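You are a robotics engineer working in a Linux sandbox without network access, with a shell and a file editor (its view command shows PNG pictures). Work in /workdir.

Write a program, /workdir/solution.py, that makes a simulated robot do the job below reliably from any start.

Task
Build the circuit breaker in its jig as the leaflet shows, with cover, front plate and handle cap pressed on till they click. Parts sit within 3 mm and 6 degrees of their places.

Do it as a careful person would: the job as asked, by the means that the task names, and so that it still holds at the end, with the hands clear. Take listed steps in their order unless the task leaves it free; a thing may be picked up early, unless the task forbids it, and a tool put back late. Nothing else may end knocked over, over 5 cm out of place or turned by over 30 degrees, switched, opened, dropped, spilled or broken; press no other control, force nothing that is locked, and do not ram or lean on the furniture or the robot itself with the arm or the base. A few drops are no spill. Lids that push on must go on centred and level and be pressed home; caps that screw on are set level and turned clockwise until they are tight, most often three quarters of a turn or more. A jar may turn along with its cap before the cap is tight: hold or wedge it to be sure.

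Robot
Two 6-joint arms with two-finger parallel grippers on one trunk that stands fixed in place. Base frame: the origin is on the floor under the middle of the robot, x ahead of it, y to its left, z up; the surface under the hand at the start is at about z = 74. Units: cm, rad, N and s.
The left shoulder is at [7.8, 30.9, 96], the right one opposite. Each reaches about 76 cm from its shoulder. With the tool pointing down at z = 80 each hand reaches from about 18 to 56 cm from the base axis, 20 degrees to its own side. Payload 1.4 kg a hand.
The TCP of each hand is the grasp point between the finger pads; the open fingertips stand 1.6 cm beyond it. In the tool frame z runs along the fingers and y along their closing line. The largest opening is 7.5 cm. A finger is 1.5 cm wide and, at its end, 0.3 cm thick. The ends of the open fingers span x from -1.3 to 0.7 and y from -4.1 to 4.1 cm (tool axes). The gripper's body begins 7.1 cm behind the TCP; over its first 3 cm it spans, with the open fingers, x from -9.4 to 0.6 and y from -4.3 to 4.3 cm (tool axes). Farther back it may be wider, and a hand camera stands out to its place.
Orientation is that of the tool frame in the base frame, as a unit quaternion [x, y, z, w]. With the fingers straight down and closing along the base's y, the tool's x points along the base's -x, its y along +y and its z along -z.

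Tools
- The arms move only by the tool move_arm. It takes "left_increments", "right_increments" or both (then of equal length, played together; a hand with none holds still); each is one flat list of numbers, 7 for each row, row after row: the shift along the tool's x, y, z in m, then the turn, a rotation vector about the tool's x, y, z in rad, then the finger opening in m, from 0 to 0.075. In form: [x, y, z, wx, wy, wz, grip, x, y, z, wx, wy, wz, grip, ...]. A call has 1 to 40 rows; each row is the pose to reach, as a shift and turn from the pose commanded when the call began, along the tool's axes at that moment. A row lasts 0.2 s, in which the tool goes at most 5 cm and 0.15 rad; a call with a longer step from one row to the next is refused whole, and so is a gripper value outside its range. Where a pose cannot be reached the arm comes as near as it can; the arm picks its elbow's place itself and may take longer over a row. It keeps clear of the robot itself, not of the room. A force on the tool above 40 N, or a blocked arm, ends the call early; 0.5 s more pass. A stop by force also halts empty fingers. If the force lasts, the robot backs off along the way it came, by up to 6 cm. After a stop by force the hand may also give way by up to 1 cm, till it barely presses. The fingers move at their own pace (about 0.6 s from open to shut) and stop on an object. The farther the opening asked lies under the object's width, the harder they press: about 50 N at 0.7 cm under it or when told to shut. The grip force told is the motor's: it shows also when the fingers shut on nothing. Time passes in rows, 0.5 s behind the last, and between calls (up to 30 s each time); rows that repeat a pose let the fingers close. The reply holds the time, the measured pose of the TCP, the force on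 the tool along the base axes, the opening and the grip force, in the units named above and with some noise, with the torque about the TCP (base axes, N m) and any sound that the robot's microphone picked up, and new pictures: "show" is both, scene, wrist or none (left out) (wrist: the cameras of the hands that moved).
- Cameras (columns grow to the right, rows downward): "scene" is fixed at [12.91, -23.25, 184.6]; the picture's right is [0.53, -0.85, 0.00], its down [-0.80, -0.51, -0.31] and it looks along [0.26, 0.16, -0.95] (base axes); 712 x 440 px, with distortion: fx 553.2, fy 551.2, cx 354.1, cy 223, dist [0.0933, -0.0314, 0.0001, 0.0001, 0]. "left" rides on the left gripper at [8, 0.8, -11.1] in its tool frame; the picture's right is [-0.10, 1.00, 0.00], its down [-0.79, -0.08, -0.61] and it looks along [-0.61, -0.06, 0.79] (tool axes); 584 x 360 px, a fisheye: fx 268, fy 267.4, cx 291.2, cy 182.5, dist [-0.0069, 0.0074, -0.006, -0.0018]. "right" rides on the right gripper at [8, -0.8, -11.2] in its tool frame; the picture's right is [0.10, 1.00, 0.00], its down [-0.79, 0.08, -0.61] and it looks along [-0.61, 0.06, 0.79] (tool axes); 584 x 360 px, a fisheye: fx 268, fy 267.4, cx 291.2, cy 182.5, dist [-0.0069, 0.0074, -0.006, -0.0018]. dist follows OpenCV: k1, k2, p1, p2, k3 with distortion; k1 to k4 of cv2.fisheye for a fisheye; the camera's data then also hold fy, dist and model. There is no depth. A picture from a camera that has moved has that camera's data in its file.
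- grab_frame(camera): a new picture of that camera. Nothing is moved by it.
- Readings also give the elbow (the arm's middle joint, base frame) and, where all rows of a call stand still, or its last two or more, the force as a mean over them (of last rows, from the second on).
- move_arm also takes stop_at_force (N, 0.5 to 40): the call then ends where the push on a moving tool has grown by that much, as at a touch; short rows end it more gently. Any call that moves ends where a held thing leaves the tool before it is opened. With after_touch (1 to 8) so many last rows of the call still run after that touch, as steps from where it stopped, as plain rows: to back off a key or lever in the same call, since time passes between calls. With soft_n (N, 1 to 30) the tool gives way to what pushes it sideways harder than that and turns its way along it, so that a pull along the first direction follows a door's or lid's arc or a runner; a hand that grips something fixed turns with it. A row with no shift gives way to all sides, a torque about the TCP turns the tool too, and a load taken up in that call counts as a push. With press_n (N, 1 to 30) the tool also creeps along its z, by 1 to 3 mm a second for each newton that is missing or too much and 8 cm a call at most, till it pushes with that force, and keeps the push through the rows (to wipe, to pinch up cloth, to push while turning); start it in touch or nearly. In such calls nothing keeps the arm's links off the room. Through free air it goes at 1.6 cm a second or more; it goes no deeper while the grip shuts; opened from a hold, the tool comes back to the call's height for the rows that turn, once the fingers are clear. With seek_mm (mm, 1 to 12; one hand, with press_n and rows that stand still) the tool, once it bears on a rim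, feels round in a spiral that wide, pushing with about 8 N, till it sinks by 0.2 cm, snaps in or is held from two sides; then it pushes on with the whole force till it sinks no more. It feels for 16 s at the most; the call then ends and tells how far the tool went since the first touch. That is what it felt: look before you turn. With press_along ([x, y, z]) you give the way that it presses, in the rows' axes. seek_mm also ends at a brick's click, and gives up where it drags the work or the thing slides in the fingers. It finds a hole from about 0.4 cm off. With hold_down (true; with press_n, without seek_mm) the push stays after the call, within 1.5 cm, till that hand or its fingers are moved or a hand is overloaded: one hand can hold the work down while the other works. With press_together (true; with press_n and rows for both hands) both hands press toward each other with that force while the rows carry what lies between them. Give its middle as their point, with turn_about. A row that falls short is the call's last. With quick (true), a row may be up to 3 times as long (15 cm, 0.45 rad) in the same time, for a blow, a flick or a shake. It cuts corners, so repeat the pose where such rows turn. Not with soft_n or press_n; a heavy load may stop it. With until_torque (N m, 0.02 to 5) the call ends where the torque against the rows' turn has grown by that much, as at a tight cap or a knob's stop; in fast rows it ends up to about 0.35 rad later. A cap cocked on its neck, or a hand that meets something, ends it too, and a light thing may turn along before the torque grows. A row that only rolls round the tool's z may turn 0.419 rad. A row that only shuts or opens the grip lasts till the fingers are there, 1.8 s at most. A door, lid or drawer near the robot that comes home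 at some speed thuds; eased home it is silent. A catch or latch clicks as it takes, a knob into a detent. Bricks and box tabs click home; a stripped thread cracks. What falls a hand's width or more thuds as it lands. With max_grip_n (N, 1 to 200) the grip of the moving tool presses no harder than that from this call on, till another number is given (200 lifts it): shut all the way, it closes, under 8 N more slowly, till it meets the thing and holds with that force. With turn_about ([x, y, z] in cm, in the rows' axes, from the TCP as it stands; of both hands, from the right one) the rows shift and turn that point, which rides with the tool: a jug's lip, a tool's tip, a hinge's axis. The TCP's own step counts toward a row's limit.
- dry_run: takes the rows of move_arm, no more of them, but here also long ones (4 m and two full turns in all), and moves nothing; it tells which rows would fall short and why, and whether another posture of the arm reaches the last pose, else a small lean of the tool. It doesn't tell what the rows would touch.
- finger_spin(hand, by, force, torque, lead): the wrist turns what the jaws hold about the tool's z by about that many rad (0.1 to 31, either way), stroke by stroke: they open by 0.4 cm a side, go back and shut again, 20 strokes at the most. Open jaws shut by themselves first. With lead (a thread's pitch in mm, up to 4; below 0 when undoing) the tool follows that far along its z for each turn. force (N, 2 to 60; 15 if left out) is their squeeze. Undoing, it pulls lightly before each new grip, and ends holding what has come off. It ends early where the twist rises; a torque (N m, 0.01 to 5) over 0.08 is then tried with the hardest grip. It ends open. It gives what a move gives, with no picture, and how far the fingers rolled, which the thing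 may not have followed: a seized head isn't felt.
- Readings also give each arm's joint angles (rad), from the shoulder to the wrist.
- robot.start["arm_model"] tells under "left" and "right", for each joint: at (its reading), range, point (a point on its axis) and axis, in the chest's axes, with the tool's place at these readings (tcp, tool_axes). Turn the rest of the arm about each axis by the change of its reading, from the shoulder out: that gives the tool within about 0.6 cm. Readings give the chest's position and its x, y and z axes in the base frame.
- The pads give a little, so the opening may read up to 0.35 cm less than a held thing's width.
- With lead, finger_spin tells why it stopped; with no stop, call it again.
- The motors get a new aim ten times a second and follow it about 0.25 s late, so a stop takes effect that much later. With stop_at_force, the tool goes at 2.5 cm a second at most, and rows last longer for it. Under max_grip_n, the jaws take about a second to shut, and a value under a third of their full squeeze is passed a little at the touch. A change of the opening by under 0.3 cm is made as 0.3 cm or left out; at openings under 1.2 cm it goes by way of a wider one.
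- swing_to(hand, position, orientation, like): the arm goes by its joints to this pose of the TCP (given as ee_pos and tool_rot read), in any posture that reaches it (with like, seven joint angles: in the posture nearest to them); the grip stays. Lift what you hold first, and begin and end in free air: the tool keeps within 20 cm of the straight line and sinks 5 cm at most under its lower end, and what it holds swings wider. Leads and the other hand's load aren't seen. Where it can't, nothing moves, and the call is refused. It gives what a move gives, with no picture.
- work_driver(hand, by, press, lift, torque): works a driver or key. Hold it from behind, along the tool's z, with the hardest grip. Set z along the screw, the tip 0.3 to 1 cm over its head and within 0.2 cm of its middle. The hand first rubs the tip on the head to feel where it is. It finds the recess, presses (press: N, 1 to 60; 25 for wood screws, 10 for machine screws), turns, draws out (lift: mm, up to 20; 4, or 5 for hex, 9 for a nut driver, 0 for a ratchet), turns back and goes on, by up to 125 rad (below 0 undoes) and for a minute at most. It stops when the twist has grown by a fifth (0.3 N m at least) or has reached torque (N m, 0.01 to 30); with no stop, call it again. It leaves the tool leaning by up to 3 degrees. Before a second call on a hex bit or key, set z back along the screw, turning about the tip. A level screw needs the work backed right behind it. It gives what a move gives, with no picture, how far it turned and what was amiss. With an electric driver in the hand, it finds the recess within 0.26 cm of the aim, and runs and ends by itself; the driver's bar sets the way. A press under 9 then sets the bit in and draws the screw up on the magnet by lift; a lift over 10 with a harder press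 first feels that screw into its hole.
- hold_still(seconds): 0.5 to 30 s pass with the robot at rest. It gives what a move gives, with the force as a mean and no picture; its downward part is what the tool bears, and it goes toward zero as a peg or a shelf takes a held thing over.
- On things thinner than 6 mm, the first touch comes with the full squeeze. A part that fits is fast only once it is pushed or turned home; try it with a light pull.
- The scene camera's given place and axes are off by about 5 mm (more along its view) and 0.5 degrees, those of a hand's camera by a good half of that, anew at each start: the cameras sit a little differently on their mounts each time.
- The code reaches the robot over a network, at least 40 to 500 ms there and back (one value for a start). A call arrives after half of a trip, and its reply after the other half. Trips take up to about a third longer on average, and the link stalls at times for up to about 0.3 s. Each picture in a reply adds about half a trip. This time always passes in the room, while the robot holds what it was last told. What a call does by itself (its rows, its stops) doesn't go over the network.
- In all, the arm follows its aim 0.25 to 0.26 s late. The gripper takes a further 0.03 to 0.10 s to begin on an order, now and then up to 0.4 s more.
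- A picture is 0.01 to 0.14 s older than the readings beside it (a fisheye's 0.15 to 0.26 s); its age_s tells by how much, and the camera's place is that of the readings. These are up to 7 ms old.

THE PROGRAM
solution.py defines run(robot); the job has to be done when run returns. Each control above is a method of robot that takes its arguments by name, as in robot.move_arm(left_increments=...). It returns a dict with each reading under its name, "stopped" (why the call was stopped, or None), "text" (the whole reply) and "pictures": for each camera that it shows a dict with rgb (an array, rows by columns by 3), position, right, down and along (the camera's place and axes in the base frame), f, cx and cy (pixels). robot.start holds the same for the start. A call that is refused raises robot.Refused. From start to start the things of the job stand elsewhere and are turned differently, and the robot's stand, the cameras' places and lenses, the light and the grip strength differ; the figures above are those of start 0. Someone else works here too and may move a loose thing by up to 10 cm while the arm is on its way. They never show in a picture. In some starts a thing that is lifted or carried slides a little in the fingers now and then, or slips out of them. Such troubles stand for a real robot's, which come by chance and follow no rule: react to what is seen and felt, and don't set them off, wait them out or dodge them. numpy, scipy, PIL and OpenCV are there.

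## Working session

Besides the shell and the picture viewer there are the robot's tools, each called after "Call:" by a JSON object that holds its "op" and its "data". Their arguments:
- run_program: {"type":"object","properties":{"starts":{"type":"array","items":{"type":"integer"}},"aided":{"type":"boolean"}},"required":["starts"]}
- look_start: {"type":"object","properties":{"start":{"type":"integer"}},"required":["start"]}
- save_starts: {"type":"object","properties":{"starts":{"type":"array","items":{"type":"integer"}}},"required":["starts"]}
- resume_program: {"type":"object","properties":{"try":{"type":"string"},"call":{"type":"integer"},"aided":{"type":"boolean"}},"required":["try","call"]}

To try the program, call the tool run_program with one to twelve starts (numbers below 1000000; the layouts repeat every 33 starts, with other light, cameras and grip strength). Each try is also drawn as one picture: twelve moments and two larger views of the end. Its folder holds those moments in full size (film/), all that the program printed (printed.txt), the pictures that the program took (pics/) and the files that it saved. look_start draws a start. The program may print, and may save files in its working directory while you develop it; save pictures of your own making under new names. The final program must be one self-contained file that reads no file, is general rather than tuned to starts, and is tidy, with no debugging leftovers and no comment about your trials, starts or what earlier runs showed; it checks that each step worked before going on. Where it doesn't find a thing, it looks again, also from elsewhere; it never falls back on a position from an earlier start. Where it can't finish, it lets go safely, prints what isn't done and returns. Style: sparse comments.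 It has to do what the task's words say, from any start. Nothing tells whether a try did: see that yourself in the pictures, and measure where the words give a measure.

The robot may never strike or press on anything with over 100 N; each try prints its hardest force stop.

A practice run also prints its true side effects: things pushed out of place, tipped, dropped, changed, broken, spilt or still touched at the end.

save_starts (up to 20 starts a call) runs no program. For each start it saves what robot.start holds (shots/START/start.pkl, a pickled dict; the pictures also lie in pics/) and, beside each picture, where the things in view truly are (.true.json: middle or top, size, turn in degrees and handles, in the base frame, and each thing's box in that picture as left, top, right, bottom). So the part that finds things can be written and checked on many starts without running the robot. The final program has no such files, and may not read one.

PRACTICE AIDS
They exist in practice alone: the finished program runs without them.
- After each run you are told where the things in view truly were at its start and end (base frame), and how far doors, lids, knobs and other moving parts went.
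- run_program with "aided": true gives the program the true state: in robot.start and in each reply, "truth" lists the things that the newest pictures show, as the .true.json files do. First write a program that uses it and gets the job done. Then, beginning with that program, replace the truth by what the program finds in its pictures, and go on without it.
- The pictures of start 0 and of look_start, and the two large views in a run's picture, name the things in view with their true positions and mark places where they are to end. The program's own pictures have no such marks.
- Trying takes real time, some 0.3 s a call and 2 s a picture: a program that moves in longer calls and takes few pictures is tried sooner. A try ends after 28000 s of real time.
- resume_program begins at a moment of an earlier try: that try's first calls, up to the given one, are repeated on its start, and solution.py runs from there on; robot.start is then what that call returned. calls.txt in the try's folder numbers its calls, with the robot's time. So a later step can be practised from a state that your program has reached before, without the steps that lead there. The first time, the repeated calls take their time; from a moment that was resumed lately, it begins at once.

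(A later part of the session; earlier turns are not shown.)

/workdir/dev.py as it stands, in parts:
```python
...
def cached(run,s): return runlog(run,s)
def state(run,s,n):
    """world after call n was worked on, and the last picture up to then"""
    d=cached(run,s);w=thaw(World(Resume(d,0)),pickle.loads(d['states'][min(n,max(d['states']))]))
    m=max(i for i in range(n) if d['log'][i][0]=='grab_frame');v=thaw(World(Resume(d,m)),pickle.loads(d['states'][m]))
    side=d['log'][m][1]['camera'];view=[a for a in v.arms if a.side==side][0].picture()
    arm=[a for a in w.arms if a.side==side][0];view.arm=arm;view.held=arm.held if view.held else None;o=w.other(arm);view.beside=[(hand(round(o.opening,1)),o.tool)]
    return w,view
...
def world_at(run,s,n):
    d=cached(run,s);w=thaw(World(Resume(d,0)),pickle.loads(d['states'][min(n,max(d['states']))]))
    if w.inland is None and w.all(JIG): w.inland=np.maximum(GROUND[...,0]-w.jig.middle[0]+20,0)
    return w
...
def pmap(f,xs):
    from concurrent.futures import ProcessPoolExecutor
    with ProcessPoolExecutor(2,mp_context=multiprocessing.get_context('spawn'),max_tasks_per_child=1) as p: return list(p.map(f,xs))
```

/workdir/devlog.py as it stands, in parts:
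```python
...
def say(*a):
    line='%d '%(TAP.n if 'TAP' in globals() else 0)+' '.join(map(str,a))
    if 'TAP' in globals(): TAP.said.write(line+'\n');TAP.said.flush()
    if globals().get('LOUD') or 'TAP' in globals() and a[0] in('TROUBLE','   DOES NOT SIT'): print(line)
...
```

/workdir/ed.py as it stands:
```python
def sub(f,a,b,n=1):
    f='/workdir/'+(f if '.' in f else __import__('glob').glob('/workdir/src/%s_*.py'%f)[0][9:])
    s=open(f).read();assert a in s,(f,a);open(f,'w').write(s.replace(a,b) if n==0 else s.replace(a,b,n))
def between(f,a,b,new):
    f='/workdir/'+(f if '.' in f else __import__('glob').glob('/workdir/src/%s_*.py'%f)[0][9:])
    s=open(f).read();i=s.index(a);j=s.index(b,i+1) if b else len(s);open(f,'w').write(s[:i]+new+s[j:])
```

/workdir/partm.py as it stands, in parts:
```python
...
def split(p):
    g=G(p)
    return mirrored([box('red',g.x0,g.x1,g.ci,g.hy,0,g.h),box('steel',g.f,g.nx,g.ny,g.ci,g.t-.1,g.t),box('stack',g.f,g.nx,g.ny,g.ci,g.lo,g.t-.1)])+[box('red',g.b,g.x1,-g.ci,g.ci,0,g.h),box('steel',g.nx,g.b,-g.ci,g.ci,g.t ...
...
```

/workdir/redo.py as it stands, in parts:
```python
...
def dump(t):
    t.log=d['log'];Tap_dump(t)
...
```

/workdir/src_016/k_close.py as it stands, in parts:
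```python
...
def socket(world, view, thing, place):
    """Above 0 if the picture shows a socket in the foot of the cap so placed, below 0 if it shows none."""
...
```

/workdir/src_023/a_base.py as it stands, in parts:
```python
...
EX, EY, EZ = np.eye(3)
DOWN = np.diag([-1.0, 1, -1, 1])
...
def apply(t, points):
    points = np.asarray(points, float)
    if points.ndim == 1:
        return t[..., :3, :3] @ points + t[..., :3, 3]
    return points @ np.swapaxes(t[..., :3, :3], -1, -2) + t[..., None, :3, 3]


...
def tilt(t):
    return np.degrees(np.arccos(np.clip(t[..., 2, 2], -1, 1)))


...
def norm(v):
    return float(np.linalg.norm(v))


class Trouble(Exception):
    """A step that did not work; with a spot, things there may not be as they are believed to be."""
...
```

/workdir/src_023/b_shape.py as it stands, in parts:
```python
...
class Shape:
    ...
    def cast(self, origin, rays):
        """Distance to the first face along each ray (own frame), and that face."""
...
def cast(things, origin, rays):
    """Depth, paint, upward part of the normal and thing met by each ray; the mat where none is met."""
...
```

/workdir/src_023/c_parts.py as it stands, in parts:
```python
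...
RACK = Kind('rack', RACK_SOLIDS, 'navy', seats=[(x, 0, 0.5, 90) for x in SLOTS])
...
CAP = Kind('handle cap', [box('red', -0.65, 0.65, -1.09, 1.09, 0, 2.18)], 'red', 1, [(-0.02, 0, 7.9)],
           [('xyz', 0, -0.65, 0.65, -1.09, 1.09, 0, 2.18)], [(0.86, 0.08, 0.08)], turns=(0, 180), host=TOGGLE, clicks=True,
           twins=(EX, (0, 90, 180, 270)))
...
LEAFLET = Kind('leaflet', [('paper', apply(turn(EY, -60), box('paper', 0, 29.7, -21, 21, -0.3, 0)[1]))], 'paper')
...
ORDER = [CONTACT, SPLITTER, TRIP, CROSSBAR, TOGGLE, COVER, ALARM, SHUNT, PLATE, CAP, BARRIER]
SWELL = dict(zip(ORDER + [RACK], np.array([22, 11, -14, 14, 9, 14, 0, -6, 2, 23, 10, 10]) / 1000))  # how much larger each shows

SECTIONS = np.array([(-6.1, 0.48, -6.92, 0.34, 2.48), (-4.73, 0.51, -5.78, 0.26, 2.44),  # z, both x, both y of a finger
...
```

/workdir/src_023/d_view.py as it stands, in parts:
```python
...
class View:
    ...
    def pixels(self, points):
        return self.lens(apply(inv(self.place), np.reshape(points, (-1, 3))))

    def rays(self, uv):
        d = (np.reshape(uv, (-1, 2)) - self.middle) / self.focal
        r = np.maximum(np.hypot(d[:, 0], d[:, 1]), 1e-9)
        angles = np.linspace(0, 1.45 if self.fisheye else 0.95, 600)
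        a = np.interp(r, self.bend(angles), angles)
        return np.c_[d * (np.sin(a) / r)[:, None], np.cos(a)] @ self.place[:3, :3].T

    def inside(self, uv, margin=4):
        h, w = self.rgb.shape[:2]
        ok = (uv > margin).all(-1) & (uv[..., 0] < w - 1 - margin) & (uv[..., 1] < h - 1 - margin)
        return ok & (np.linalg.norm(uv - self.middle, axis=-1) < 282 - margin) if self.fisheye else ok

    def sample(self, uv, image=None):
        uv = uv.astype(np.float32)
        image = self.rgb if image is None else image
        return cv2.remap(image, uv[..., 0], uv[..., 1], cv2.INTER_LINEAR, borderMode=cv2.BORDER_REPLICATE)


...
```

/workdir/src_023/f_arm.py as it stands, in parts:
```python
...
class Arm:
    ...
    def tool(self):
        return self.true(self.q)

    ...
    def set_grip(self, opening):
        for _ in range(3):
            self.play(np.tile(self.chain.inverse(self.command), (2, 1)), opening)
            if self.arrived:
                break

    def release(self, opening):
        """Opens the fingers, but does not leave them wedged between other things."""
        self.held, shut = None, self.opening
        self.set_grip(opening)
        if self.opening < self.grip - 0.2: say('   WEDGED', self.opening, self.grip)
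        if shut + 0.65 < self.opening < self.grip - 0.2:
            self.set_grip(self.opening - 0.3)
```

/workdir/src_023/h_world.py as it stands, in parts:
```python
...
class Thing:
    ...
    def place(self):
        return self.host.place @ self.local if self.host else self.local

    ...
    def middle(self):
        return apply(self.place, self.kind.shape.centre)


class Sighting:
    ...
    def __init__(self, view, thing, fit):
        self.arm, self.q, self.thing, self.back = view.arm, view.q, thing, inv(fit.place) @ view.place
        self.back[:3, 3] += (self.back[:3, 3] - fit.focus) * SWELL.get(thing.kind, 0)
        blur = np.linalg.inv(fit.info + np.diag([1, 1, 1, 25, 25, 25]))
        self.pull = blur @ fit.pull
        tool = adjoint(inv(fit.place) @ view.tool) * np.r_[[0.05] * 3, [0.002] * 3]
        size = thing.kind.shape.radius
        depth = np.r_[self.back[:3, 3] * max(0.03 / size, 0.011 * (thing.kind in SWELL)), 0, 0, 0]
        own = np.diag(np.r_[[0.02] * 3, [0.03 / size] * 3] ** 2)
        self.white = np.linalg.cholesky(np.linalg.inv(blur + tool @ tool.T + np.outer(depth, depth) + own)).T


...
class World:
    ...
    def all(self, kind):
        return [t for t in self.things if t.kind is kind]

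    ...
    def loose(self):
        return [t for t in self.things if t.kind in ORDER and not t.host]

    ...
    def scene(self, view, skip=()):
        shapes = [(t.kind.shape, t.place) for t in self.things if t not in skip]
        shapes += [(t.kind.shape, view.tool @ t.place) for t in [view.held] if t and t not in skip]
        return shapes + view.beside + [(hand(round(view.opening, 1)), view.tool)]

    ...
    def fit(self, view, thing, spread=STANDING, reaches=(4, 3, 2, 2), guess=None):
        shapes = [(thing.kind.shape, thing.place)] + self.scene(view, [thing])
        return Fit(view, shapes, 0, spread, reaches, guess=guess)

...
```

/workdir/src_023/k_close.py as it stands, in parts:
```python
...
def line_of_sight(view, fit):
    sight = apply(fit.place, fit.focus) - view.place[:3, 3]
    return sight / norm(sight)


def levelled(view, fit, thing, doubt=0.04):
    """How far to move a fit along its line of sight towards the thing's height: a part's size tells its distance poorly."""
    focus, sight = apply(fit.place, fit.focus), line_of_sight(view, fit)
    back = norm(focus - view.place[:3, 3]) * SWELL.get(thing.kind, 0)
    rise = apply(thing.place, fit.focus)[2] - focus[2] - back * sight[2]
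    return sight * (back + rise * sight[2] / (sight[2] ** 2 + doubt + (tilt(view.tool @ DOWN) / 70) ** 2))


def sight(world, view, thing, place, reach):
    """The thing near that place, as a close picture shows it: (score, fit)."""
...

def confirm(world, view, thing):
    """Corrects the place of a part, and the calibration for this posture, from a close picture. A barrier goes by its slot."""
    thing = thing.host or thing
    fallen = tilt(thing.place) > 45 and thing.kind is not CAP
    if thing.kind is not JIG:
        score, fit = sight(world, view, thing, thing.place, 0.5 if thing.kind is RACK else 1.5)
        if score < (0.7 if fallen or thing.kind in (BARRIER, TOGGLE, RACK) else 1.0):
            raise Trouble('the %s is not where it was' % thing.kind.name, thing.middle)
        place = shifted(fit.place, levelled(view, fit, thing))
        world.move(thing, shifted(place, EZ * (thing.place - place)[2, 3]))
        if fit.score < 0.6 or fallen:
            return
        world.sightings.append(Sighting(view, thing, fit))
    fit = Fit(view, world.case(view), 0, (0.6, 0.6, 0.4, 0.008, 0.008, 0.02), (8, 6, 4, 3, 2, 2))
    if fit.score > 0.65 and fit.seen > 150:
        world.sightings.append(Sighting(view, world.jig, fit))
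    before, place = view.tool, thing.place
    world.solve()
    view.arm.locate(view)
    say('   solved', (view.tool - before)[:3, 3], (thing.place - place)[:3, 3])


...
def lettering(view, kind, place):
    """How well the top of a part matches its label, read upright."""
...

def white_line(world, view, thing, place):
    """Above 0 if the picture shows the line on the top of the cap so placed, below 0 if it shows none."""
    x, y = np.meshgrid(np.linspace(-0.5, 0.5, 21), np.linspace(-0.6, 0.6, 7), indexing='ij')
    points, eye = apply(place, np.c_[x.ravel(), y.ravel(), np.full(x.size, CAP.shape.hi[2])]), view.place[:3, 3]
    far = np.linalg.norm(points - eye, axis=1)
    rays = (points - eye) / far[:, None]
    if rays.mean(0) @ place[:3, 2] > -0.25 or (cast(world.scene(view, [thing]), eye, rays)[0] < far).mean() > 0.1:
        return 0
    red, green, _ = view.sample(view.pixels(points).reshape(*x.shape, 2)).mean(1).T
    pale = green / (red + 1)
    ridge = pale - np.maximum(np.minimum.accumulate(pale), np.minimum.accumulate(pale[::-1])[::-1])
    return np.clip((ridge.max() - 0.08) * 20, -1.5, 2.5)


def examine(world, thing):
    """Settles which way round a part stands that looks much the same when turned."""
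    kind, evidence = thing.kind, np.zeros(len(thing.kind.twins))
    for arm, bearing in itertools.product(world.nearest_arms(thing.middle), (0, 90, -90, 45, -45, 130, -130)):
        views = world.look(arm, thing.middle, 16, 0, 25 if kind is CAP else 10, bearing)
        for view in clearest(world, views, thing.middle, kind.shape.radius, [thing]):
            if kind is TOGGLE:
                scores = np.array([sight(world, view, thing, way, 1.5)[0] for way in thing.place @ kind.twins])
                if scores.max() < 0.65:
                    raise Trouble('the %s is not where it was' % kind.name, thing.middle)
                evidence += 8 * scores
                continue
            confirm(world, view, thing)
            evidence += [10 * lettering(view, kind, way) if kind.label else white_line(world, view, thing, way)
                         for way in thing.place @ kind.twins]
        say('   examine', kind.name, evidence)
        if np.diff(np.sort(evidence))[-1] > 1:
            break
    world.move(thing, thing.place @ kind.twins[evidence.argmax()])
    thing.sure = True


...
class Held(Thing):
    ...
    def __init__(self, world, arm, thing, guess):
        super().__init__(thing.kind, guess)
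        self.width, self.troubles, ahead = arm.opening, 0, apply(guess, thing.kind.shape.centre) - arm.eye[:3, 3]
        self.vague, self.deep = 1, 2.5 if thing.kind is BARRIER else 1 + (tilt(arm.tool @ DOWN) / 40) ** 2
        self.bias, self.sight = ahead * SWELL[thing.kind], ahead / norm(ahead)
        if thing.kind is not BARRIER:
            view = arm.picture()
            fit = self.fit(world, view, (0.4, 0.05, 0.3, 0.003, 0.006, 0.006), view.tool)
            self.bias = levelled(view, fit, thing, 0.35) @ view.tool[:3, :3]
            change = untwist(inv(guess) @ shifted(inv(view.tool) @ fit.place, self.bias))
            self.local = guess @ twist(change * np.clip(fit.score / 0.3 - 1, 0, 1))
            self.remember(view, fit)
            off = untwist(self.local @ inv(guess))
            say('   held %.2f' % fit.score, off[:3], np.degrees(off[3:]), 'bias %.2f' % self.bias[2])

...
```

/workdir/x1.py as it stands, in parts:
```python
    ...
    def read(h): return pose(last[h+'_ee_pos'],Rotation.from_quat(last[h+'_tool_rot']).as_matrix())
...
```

View /workdir/v/a.png

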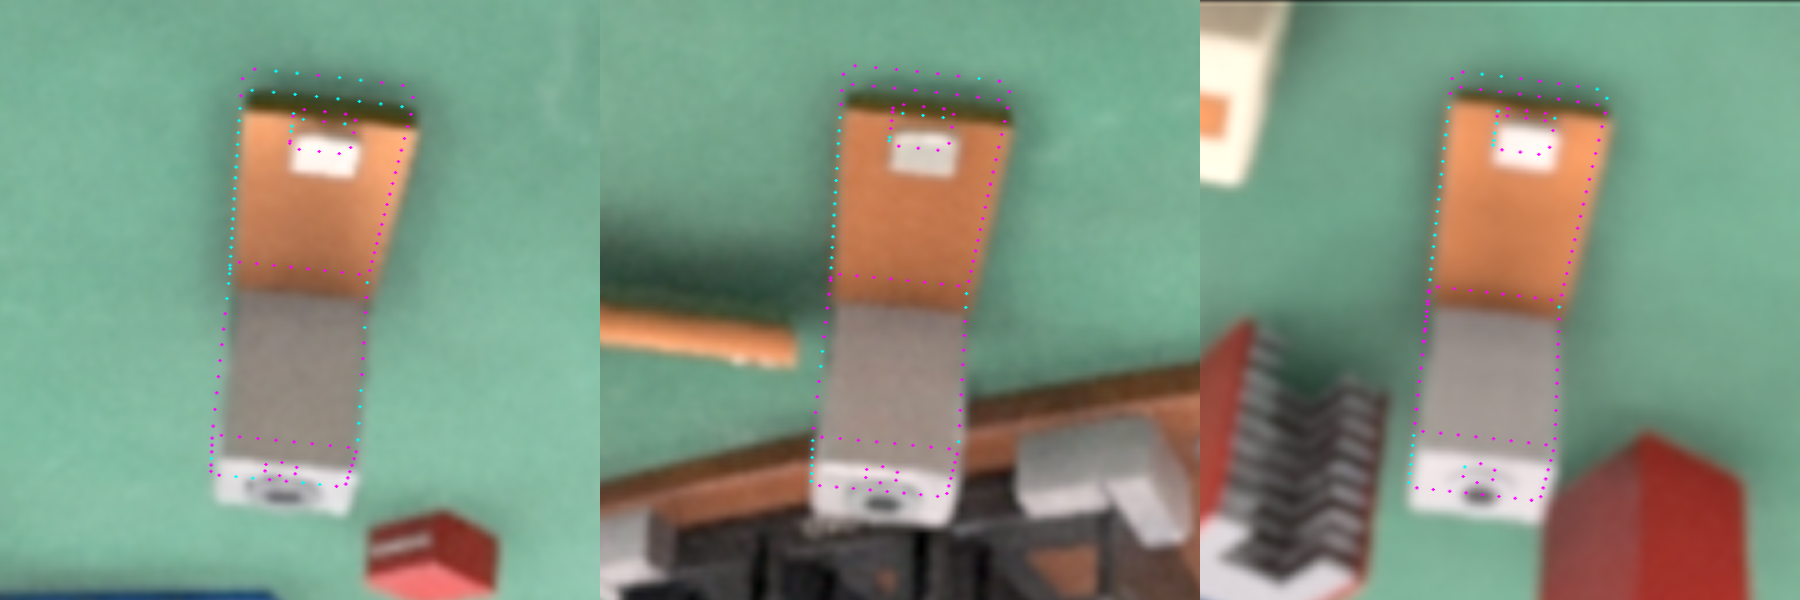

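```bash
cd /workdir && ./py <<'E'
import dev;dev.LOUD=False
from dev import *
for s,n in ((65,74),(65,94),(65,114),(65,97),(35,187),(35,279)):
    w,v=state(23,s,n)
    out=[]
    for t in w.things:
        if t.kind is LEAFLET: continue
        uv=v.pixels(t.middle[None])
        if not v.inside(uv,20)[0] or norm(t.middle-v.place[:3,3])>32: continue
        f=w.fit(v,t,(0.5,0.5,0.5,0.004,0.004,0.05),(8,6,4,3,2,2))
        if f.score<0.5: continue
        si=line_of_sight(v,f); d=apply(f.place,f.focus)-apply(t.place,f.focus)
        up=EZ-si*si[2]; up/=norm(up)
        out.append('%s d%.0f sz%.2f s%.2f up %.2f deep %.2f'%(t.kind.name[:5],norm(t.middle-v.place[:3,3]),si[2],f.score,d@up,d@si))
    print(s,n,' | '.join(out))
E
```

```text
65 74 handl d29 sz-0.33 s0.94 up 0.28 deep -0.18 | split d22 sz-0.35 s0.67 up 0.12 deep -0.46 | toggl d29 sz-0.22 s0.64 up 0.32 deep -0.39 | fixed d17 sz-0.53 s0.89 up 0.05 deep -0.62
65 94 jig d30 sz-0.37 s0.64 up 0.20 deep 0.16 | split d22 sz-0.38 s0.63 up 0.28 deep 0.18 | split d28 sz-0.31 s0.90 up 0.30 deep 0.21 | fixed d17 sz-0.61 s0.77 up 0.05 deep -0.68
65 114 jig d30 sz-0.30 s0.65 up 0.22 deep 0.08 | split d20 sz-0.35 s0.74 up 0.33 deep 0.29 | split d30 sz-0.24 s0.76 up 0.34 deep 0.18 | fixed d17 sz-0.54 s0.87 up 0.13 deep -0.70
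65 97 jig d26 sz-0.24 s0.52 up 0.17 deep 0.23 | split d18 sz-0.20 s0.65 up 0.24 deep 0.51 | split d25 sz-0.16 s0.89 up 0.28 deep -0.06 | toggl d30 sz-0.11 s0.64 up 0.35 deep -0.41
35 187 split d30 sz-0.37 s0.91 up -0.00 deep -0.03 | handl d24 sz-0.51 s0.95 up 0.01 deep -0.21 | split d21 sz-0.52 s0.67 up 0.12 deep -0.03 | split d23 sz-0.47 s0.77 up 0.15 deep -0.00 | phase d32 sz-0.31 s0.60 up 0.08 deep 0.01 | fixed d18 sz-0.69 s0.68 up 0.03 deep -0.64
35 279 jig d27 sz-0.45 s0.72 up 0.00 deep 0.08 | split d30 sz-0.38 s0.87 up 0.12 deep 0.13 | handl d22 sz-0.51 s0.95 up 0.11 deep -0.13 | split d17 sz-0.64 s0.87 up 0.13 deep -0.13 | rack d29 sz-0.48 s0.63 up 0.12 deep 0.06 | phase d26 sz-0.35 s0.63 up 0.11 deep -0.18 | phase d27 sz-0.32 s0.66 up 0.13 deep -0.08 | phase d29 sz-0.26 s0.69 up 0.13 deep 0.13 | phase d31 sz-0.26 s0.79 up 0.13 deep 0.28 | fixed d30 sz-0.31 s0.56 up 0.06 deep 0.07 | fixed d17 sz-0.69 s0.72 up 0.02 deep -0.60
```

```bash
cd /workdir && sed -n 129,135p dev.py; cat > t41.py <<'E'
import dev;dev.LOUD=False
from dev import *
import re,pickle
def job(a):
    run,s=a;out=[]
    ns=[int(l.split()[0]) for l in open(f'runs/{run:03d}_start{s}/say.txt') if re.match(r'\d+    (held|sight) ',l)]
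    first=world_at(run,s,ns[0]-1)
    for n in ns:
        try: w,v=state(run,s,n)
        except Exception: continue
        for t in w.loose():
            if not any(u.kind is t.kind and norm(u.middle-t.middle)<0.25 for u in first.loose()): continue
            d=norm(t.middle-v.place[:3,3])
            if not v.inside(v.pixels(t.middle[None]),40)[0] or d>24: continue
            f=w.fit(v,t,(0.8,0.8,0.8,0.004,0.004,0.05),(8,6,4,3,2,2))
            if f.score<0.6 or f.seen<30: continue
            si=line_of_sight(v,f); e=apply(f.place,f.focus)-apply(t.place,f.focus)
            up=EZ-si*si[2]; up/=norm(up)
            out.append((t.kind.name,d,si[2],e@si,e@up,tilt(v.tool@DOWN),s))
    return out
r=sum(pmap(job,[(23,s) for s in (27,29,30,35,39,41,43,44,49,55,58,65)]+[(21,s) for s in (6,8,10,14,16,17,18,21,22,24,25,32)]),[])
pickle.dump(r,open('swell.pkl','wb'))
for k in ORDER:
    a=np.array([x[1:] for x in r if x[0]==k.name])
    if not len(a): continue
    print('%-18s %.0f'%(k.name,SWELL[k]*1000),end=' ')
    for lo,hi in ((0,.4),(.4,.6),(.6,.8),(.8,1)):
        m=(-a[:,1]>lo)&(-a[:,1]<=hi)
        print('| n%3d %5.0f ±%3.0f'%(m.sum(),np.median(-a[m,2]/a[m,0])*1000,np.std(a[m,2]/a[m,0])*1000) if m.sum()>2 else '|               ',end='')
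    print()
a=np.array([x[1:] for x in r])
for lo,hi in ((0,5),(5,18),(18,28),(28,38),(38,60)):
    m=(a[:,4]>=lo)&(a[:,4]<hi)&(a[:,1]>-.6)
    print('lean',lo,hi,m.sum(),'up %.2f ± %.2f'%(np.median(a[m,3]),a[m,3].std()))
E
time python3 t41.py 2>&1 | tail -20
```

```text
def pmap(f,xs):
    from concurrent.futures import ProcessPoolExecutor
    with ProcessPoolExecutor(2,mp_context=multiprocessing.get_context('spawn'),max_tasks_per_child=1) as p: return list(p.map(f,xs))
    r=sum(pmap(job,[(23,s) for s in (27,29,30,35,39,41,43,44,49,55,58,65)]+[(21,s) for s in (6,8,10,14,16,17,18,21,22,24,25,32)]),[])
          ~~~~^^^^^^^^^^^^^^^^^^^^^^^^^^^^^^^^^^^^^^^^^^^^^^^^^^^^^^^^^^^^^^^^^^^^^^^^^^^^^^^^^^^^^^^^^^^^^^^^^^^^^^^^^^^^^^^^^^^
  File "/workdir/dev.py", line 132, in pmap
    with ProcessPoolExecutor(2,mp_context=multiprocessing.get_context('spawn'),max_tasks_per_child=1) as p: return list(p.map(f,xs))
                                                                                                                   ~~~~^^^^^^^^^^^^^
    for element in iterable:
                   ^^^^^^^^
    yield _result_or_cancel(fs.pop())
          ~~~~~~~~~~~~~~~~~^^^^^^^^^^
    return fut.result(timeout)
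           ~~~~~~~~~~^^^^^^^^^
    return self.__get_result()
           ~~~~~~~~~~~~~~~~~^^
    raise self._exception
concurrent.futures.process.BrokenProcessPool: A process in the process pool was terminated abruptly while the future was running or pending.
real	0m1.257s
user	0m1.821s
sys	0m0.159s
```

```bash
cd /workdir && python3 - <<'E'
s=open('t41.py').read()
a,b=s.split("r=sum(pmap")
open('t41.py','w').write(a+"if __name__=='__main__':\n"+''.join('  '+l+'\n' for l in ("r=sum(pmap"+b).splitlines()))
E
time python3 t41.py 2>&1 | tail -20
```

```text
fixed contact      22 | n  5     2 ± 16| n 11    18 ± 10| n 16    21 ± 11| n 23    23 ±  8
splitter pack      11 | n 39     3 ± 20| n 34     6 ±  9| n 51     5 ± 10| n 46    13 ± 10
trip unit          -14 | n 11     5 ± 10| n 14    -4 ± 10| n 29    -8 ±  9| n 33   -14 ±  7
contact crossbar   14 | n  5    21 ±  9| n 13    11 ±  8| n 36     9 ±  8| n 35    13 ±  8
toggle mechanism   9 |               | n 14    20 ± 11| n 41    11 ±  9| n 39     9 ±  8
cover              14 |               | n  8     9 ±  6| n  7     8 ±  3| n 20    11 ±  3
alarm switch       0 |               | n  4   -16 ±  7| n 26    -9 ± 10| n 24    -8 ± 10
shunt release      -6 |               | n 12    -3 ±  7| n 30   -12 ± 11| n 25    -8 ±  7
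front plate        2 |               | n  6     2 ±  3| n 12    -8 ±  8| n 25    -3 ±  6
handle cap         23 | n  6    18 ±  9| n 14    14 ± 11| n 35    29 ± 12| n 38    25 ± 14
lean 0 5 27 up 0.13 ± 0.11
lean 5 18 19 up 0.03 ± 0.14
lean 18 28 23 up 0.10 ± 0.13
lean 28 38 76 up 0.02 ± 0.11
lean 38 60 54 up 0.14 ± 0.12
real	0m39.830s
user	1m0.507s
sys	0m11.791s
```

```bash
cd /workdir && cat > t42.py <<'E'
import dev;dev.LOUD=False
from dev import *
import re,pickle
def job(a):
    run,s=a;out=[]
    L=open(f'runs/{run:03d}_start{s}/say.txt').read().splitlines()
    ex=[int(l.split()[0]) for l in L if 'examine handle cap' in l]
    if not ex: return out
    ns=set(ex)|{int(l.split()[0]) for l in L if re.match(r'\d+    sight ',l) and int(l.split()[0])>ex[0] and int(l.split()[0])<ex[-1]+50}
    final=[t for t in world_at(run,s,ex[-1]).all(CAP)][0]
    for n in sorted(ns):
        w,v=state(run,s,n)
        caps=[t for t in w.all(CAP) if not t.host]
        if not caps: continue
        t=caps[0]
        if n in ex: t.local=max(t.place@CAP.twins,key=lambda p:p[:3,2]@final.place[:3,2])
        if norm(t.middle-v.place[:3,3])>30: continue
        x,y=np.meshgrid(np.linspace(-0.5,0.5,21),np.linspace(-0.9,0.9,13),indexing='ij')
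        for k,place in enumerate(t.place@CAP.twins):
            points,eye=apply(place,np.c_[x.ravel(),y.ravel(),np.full(x.size,CAP.shape.hi[2])]),v.place[:3,3]
            far=np.linalg.norm(points-eye,axis=1);rays=(points-eye)/far[:,None]
            facing=-rays.mean(0)@place[:3,2]
            if facing<0.2 or (cast(w.scene(v,[t]),eye,rays)[0]<far).mean()>0.1: continue
            red,green,_=np.moveaxis(v.sample(v.pixels(points).reshape(*x.shape,2)),-1,0)
            pale=green[:,2:-2].mean(1)/(red[:,2:-2].mean(1)+1)
            ridge=(pale-np.maximum(np.minimum.accumulate(pale),np.minimum.accumulate(pale[::-1])[::-1])).max()
            across=red[7:14].mean(0)
            hollow=1-across[5:8].mean()/min(across[1:3].mean(),across[-3:-1].mean())
            out.append(((k+2)%4 if s==58 else k,facing,ridge,hollow,s,n))
    return out
if __name__=='__main__':
  r=np.array(sum(pmap(job,[(23,s) for s in (27,30,35,39,41,43,44,49,55,58)]+[(21,s) for s in (6,8,10,14,16,17,18,21,24,25)]),[]))
  for name,ks in (('line',[0]),('socket',[2]),('plain',[1,3])):
    a=r[np.isin(r[:,0],ks)];a=a[np.argsort(a[:,1])]
    print(name,' '.join('%.2f:%.2f/%.2f'%tuple(x[1:4])+('(%d:%d)'%tuple(x[4:]) if (name=='line' and x[2]<.12 or name=='socket' and x[3]<.15 or name=='plain' and (x[2]>.06 or x[3]>.08)) else '') for x in a))
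E
time python3 t42.py 2>&1 | tail -20
```

```text
line 0.20:0.00/-0.12(14:342) 0.22:0.00/-0.03(21:380) 0.29:0.00/0.12(55:468) 0.31:0.00/-0.01(58:362) 0.39:0.01/-0.10(30:416) 0.47:0.32/-0.02 0.49:0.39/-0.12 0.50:0.46/-0.05 0.52:0.00/0.31(55:466) 0.52:0.53/-0.13 0.54:0.49/-0.02 0.55:0.42/-0.05 0.58:0.46/-0.08 0.64:0.44/-0.01 0.64:0.42/0.01 0.65:0.47/-0.09 0.65:0.52/0.00 0.69:0.46/-0.00 0.71:0.59/-0.11 0.71:0.42/0.01 0.77:0.59/0.00 0.79:0.52/-0.01 0.80:0.45/-0.02 0.81:0.45/0.00 0.82:0.52/-0.02 0.82:0.51/-0.02 0.82:0.44/-0.00 0.83:0.37/0.00 0.85:0.57/-0.02 0.86:0.58/-0.34 0.86:0.57/-0.02 0.87:0.53/-0.00 0.87:0.55/-0.02 0.87:0.58/-0.02 0.87:0.55/0.00 0.88:0.61/-0.00 0.88:0.51/-0.01 0.88:0.59/0.06 0.88:0.59/-0.00 0.88:0.55/-0.00 0.89:0.53/-0.01 0.89:0.51/-0.01 0.89:0.57/-0.01 0.89:0.50/-0.02 0.90:0.59/-0.12 0.90:0.56/-0.04 0.90:0.61/0.02 0.90:0.61/-0.01 0.90:0.54/-0.01 0.90:0.56/-0.08 0.90:0.57/-0.04 0.91:0.58/0.01 0.91:0.46/-0.01 0.91:0.54/0.00 0.91:0.43/0.01 0.95:0.50/-0.02 0.95:0.00/-0.01(55:499)
socket 0.31:0.00/-0.12(25:379) 0.32:0.00/0.29 0.41:0.00/0.15(6:382) 0.42:0.00/0.12(39:395) 0.52:0.00/0.30 0.56:0.00/0.17 0.63:0.00/0.23 0.64:0.00/0.31 0.87:0.01/0.37 0.87:0.01/0.65
plain 0.20:0.00/-0.24 0.24:0.01/-0.20 0.25:0.00/-0.21 0.26:0.00/0.02 0.26:0.00/-0.03 0.26:0.00/-0.20 0.27:0.00/-0.01 0.29:0.00/-0.01 0.32:0.00/-0.01 0.33:0.00/0.04 0.33:0.00/-0.03 0.34:0.00/0.01 0.34:0.00/-0.23 0.35:0.00/-0.05 0.36:0.00/-0.03 0.36:0.00/-0.14 0.36:0.00/0.00 0.37:0.00/-0.15 0.38:0.00/-0.10 0.39:0.00/-0.16 0.39:0.01/-0.16 0.39:0.01/-0.16 0.39:0.00/0.05 0.39:0.00/-0.06 0.40:0.01/-0.19 0.40:0.00/-0.21 0.40:0.00/-0.16 0.41:0.00/-0.05 0.41:0.02/-0.20 0.41:0.01/-0.06 0.41:0.00/-0.23 0.41:0.00/-0.18 0.41:0.01/-0.01 0.42:0.01/-0.14 0.42:0.01/-0.15 0.44:0.00/-0.03 0.50:0.00/-0.01 0.51:0.01/-0.12 0.52:0.00/-0.19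 0.52:0.00/-0.07 0.52:0.01/0.01 0.52:0.00/-0.18 0.56:0.01/-0.04 0.57:0.02/-0.12 0.60:0.01/-0.04 0.61:0.00/-0.02 0.63:0.01/-0.17 0.64:0.01/-0.02 0.64:0.03/-0.09 0.64:0.02/-0.00 0.65:0.02/-0.08 0.66:0.02/-0.02 0.66:0.01/-0.08 0.66:0.03/0.00 0.66:0.00/-0.23 0.66:0.01/0.03 0.66:0.02/-0.00 0.66:0.01/0.01 0.69:0.00/0.01 0.82:0.00/-0.17 0.82:0.62/0.01(35:683) 0.97:0.01/-0.09 0.97:0.00/-0.03
real	0m10.678s
user	0m17.529s
sys	0m2.600s
```

```bash
cd /workdir && cat ed.py && python3 - <<'E'
from ed import *
between('k','def white_line(','def examine(','''def cap_signs(world, view, thing):
    """How much a picture speaks for each way round of the cap: its top has a white line, its foot the socket."""
    x, y = np.meshgrid(np.linspace(-0.5, 0.5, 21), np.linspace(-0.75, 0.75, 11), indexing='ij')
    eye, signs = view.place[:3, 3], np.zeros(4)
    for k, place in enumerate(thing.place @ CAP.twins):
        points = apply(place, np.c_[x.ravel(), y.ravel(), np.full(x.size, CAP.shape.hi[2])])
        far = np.linalg.norm(points - eye, axis=1)
        rays = (points - eye) / far[:, None]
        facing = -rays.mean(0) @ place[:3, 2]
        if facing > 0.3 and (cast(world.scene(view, [thing]), eye, rays)[0] < far).mean() < 0.1:
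            red, green, _ = np.moveaxis(view.sample(view.pixels(points).reshape(*x.shape, 2)), -1, 0)
            pale, middle = green[:, 1:-1].mean(1) / (red[:, 1:-1].mean(1) + 1), red[7:14].mean(0)
            ridge = pale - np.maximum(np.minimum.accumulate(pale), np.minimum.accumulate(pale[::-1])[::-1])
            hollow = 1 - middle[4:7].mean() / (min(middle[:2].mean(), middle[-2:].mean()) + 1)
            if ridge.max() > 0.15:
                signs[k] += 2.5
            elif hollow > 0.11:
                signs[k - 2] += min(7 * hollow, 2.5)
            elif facing > 0.45:
                signs[[k, k - 2]] -= 0.5
    return signs


''')
sub('k','''            evidence += [10 * lettering(view, kind, way) if kind.label else white_line(world, view, thing, way)
                         for way in thing.place @ kind.twins]
''','''            if kind is CAP:
                evidence += cap_signs(world, view, thing)
            else:
                evidence += [10 * lettering(view, kind, way) for way in thing.place @ kind.twins]
''')
sub('l','''    confirm(world, view, thing)
    if wary and''','''    confirm(world, view, thing)
    if thing.kind is CAP and np.ptp((signs := cap_signs(world, view, thing))[[0, signs.argmax()]]) > 0.4:
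        thing.sure = False
        raise Trouble('the handle cap lies another way round')
    if wary and''')
sub('l','''    if thing.kind is CAP and np.ptp((signs := cap_signs(world, view, thing))[[0, signs.argmax()]]) > 0.4:
''','''    signs = cap_signs(world, view, thing) if thing.kind is CAP else [0]
    if signs[0] < max(signs) - 0.4:
''')
sub('c','''SWELL = dict(zip(ORDER + [RACK], np.array([22, 11, -14, 14, 9, 14, 0, -6, 2, 23, 10, 10]) / 1000))  # how much larger each shows
''','''SWELL = dict(zip(ORDER + [RACK], [(-2, 22), (-5, 11), (0, -14), (14, 14), (14, 9), (9, 13), (-10, -3), (-5, -7), (0, 0), (15, 24),
                                  (10, 10), (10, 10)]))


def swell(kind, sight):
    """How much larger than it is a thing shows along that line of sight; SWELL has it in thousandths, from the side and from above."""
    return np.interp(abs(sight[2]) / norm(sight), (0.35, 0.85), SWELL.get(kind, (0, 0))) / 1000

''')
sub('k',"* SWELL.get(thing.kind, 0)\n    rise","* swell(thing.kind, sight)\n    rise")
sub('k',"doubt + (tilt(view.tool @ DOWN) / 70) ** 2))","doubt + (tilt(view.tool @ DOWN) / 45) ** 2))")
sub('k',"self.bias, self.sight = ahead * SWELL[thing.kind], ahead / norm(ahead)","self.bias, self.sight = ahead * swell(thing.kind, arm.tool[:3, :3] @ ahead), ahead / norm(ahead)")
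sub('h',"* SWELL.get(thing.kind, 0)","* swell(thing.kind, apply(fit.place, fit.focus) - view.place[:3, 3])")
sub('f','''        if shut + 0.65 < self.opening < self.grip - 0.2:
            self.set_grip(self.opening - 0.3)''','''        if self.opening < self.grip - 0.15:
            self.set_grip(max(self.opening - 0.3, (self.opening + shut) / 2 + 0.03))''')
sub('f',"if self.opening < self.grip - 0.2: say","if self.opening < self.grip - 0.15: say")
E
grep -n "SWELL" src/*.py | cut -c1-140; cat only.py; cat devlog.py | sed -n 1,200p | grep -n "resume\|def " 
```

```text
def sub(f,a,b,n=1):
    f='/workdir/'+(f if '.' in f else __import__('glob').glob('/workdir/src/%s_*.py'%f)[0][9:])
    s=open(f).read();assert a in s,(f,a);open(f,'w').write(s.replace(a,b) if n==0 else s.replace(a,b,n))
def between(f,a,b,new):
    f='/workdir/'+(f if '.' in f else __import__('glob').glob('/workdir/src/%s_*.py'%f)[0][9:])
    s=open(f).read();i=s.index(a);j=s.index(b,i+1) if b else len(s);open(f,'w').write(s[:i]+new+s[j:])
src/c_parts.py:133:SWELL = dict(zip(ORDER + [RACK], [(-2, 22), (-5, 11), (0, -14), (14, 14), (14, 9), (9, 13), (-10, -3), (-5, -7), (0, 0), 
src/c_parts.py:138:    """How much larger than it is a thing shows along that line of sight; SWELL has it in thousandths, from the side and 
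src/c_parts.py:139:    return np.interp(abs(sight[2]) / norm(sight), (0.35, 0.85), SWELL.get(kind, (0, 0))) / 1000
src/h_world.py:44:        depth = np.r_[self.back[:3, 3] * max(0.03 / size, 0.011 * (thing.kind in SWELL)), 0, 0, 0]

def open_steps(world):
    return [(BARRIER, seat) for seat in BARRIER.seats if not world.all(JIG) or not world.occupant(BARRIER, seat)]
_travel=World.travel;DROPS=[0]
def _drop(world,arm,goal,*a):
    if arm.held and arm.held.width<1 and norm((arm.tool[:3,3]-world.all(RACK)[0].middle)[:2])<9 and arm.tool[2,3]<84:
        DROPS[0]+=1
        if DROPS[0] in (1,3):
            rng=np.random.default_rng(int(world.jig.middle[0]*1e6)+DROPS[0])
            world.park(world.other(arm));rows=arm.timed(route(arm,goal,world.relief()),4.0);k=int(rng.integers(3,7))
            arm.play(rows[:k-2]);arm.held=None;arm.play(rows[k-2:k+1],3.0);say('DROPPED',k,arm.tool[:3,3])
            raise Trouble('the phase barrier slipped out of the fingers',arm.tool[:3,3])
    _travel(world,arm,goal,*a)
World.travel=_drop
7:def _new(w,r): _init(w,r);WORLDS.append(w)
9:def say(*a):
13:def describe(w,p):
17:    def __init__(s, robot):
19:    def put(s,*x): pickle.dump(x,s.f);s.f.flush()
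20:    def __getattr__(s, name):
21:        def call(**kw):
25:def records(f):
30:def freeze(w,light=False):
37:def thaw(w,d):
52:def mark(w,tag):
58:  def run(robot):
63:        for line in open('/workdir/resume.txt'):
65:        print('resumed',f,n)
```

```bash
cd /workdir && head -c 1500 t24.py; echo; ./py <<'E'
import dev;dev.LOUD=False
from dev import *
d=cached(23,39)
print(d.keys())
E
sed -n 91,103p dev.py | cut -c1-200
```

```text
from t19 import *
for jx,jy in ((45,-5),(50,-15),(40,-20)):
  for (x,y,r,yaw) in ((40,12,3,90),(42,-30,4,0),(52,40,4,90),(35,35,3,200)):
    w=made(jx,jy);w.things=[t for t in w.things if t.kind is not BARRIER]+[Thing(BARRIER,s,w.jig) for s in BARRIER.seats[:3]]
    w.things.append(Thing(BARRIER,pose((x,y,74))@turn(EZ,yaw)@BARRIER.rests[r]));o=[];t0=time.time()
    for _ in range(8):
        if not open_steps(w): break
        seat=open_steps(w)[0][1]
        try: p=plan_move(w,[t for t in w.all(BARRIER) if t.host is not w.jig],seat)
        except Trouble as e: o.append(str(e));break
        o.append(brief(w,p)+('' if (p.onward or p).drop is not None else ' to %s'%p.goal[:2,3].round()));w.things.remove(p.thing)
        w.things.append(Thing(BARRIER,seat,w.jig) if (p.onward or p).drop is not None else Thing(BARRIER,p.goal))
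    print(jx,jy,x,y,r,' | '.join(o),'%.0fs'%(time.time()-t0),flush=True)

dict_keys(['log', 'states', 'marks', 'start'])
def commands(run,s):
    """per move: (n, side, joint commands of the rows, q before, q after, force)"""
    d=cached(run,s);st=d['start'];out=[];C={h:Chain(st,h) for h in('left','right')}
    rd=lambda r,h:pose(r[h+'_ee_pos'],Rotation.from_quat(r[h+'_tool_rot']).as_matrix())
    T={h:rd(st,h) for h in C};Q={h:C[h].inverse(T[h]) for h in C}
    for n,(name,kw,r) in enumerate(d['log']):
        if name!='move_arm': continue
        h='left' if 'left_increments' in kw else 'right';R=np.reshape(kw[h+'_increments'],(-1,7))
        P=np.array([T[h]]+[T[h]@pose(x[:3]*100,rot(x[3:6])) for x in R]);q=C[h].inverse(rd(r,h))
        out.append((n+1,h,C[h].inverse(P),Q[h],q,np.array(r[h+'_wrist_force'])));Q[h]=q
        T[h]=rd(r,h) if r['stopped'] or 'out of reach' in r['text'] else P[-1]
    return out
import re
```

```bash
cd /workdir && cat t19.py | cut -c1-220; ./py <<'E'
import dev;dev.LOUD=False
from dev import *
o=[]
for s in (39,43):
  d=cached(23,s);last={'left':7.5,'right':7.5}
  for n,(name,kw,r) in enumerate(d['log']):
    if name!='move_arm': continue
    h='left' if 'left_increments' in kw else 'right';g=kw[h+'_increments'][-1]*100
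    if last[h]==0 and g>0: o.append(r[h+'_opening']-g)
    last[h]=g
print(np.round(sorted(o),2))
E
```

```text
from t6 import *
def made(x,y):
    w=World(R0(0));jig=Thing(JIG,pose((x,y,74)));rack=Thing(RACK,pose((x,y+34,74)))
    w.things=[jig,rack,Thing(LEAFLET,pose((x+23,y+10,74)))]+[Thing(BARRIER,s,rack) for s in RACK.seats]+[Thing(k,s,jig) for k in ORDER[:-1] for s in k.seats]
    w.inland=np.maximum(GROUND[...,0]-x+20,0)
    return w
def side(w,p):
    p=p.onward or p;other=w.other(p.arm);point=apply(w.jig.place@p.goal,EZ*4);mine=shifted(w.jig.place@p.goal@p.grasp,EZ*3.5);p.arm.grip=0;other.grip=3
    t=side_viewpoint(w,p.arm,mine,p.goal)
    if t is None: return ' <NONE>'
    d=point-apply(t,other.mount[:3,3]);H=lambda t,o:apply(t,np.vstack([HAND_POINTS[::3],finger_points(o)[::9]]))
    gap=np.linalg.norm(H(t,3.)[:,None]-H(mine,2.)[None],axis=2).min()
    return ' <az%.0f el%.0f d%.0f gap%.0f>'%(np.degrees(np.arctan2(d[1],d[0])),np.degrees(np.arcsin(-d[2]/norm(d))),norm(d),gap)
def brief(w,p):
    t=lambda g:'%.0f'%np.degrees(np.arctan2(g[0,2],-g[2,2]))+'cf'[int(g[2,0]>0)]+'(%.1f,%.1f)'%tuple(apply(g,(0,0,1.63))[[0,2]])
    return p.arm.side[0]+t(p.grasp)+('>'+t(p.onward.grasp)+'@%.0f,%.0f,%.0f'%(*p.goal[:2,3],heading(p.goal)) if p.onward else '')+'=%.1f'%p.cost
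if __name__=='__main__':
  for x,y in ((45,-5),(45,-15),(50,-10),(40,-20),(50,-20),(45,-10),(40,-10),(55,-5),(56.5,-6),(40,-15),(40,-5),(50,-5),(50,-15)):
    w=made(x,y);o=[];t0=time.time()
    for _ in range(6):
        if not open_steps(w): break
        seat=open_steps(w)[0][1]
        try: p=plan_move(w,[t for t in w.all(BARRIER) if t.host is not w.jig],seat)
        except Trouble as e: o.append(str(e));break
        o.append(brief(w,p)+side(w,p));w.things.remove(p.thing);w.things.append(Thing(BARRIER,seat,w.jig))
    print(x,y,' | '.join(o),'%.0fs'%(time.time()-t0))
[-0.02 -0.02 -0.02 -0.02 -0.02 -0.02 -0.02 -0.02 -0.01 -0.01 -0.01 -0.01 -0.01 -0.01 -0.01 -0.01 -0.01 -0.01 -0.01 -0.01 -0.01 -0.01 -0.   -0.   -0.   -0.   -0.   -0.
  0.    0.    0.    0.    0.01  0.01  0.01  0.01  0.01  0.01  0.01  0.02  0.02  0.02  0.02  0.02  0.02  0.02  0.02  0.02  0.02  0.03  0.03  0.03  0.03  0.03  0.04]
```

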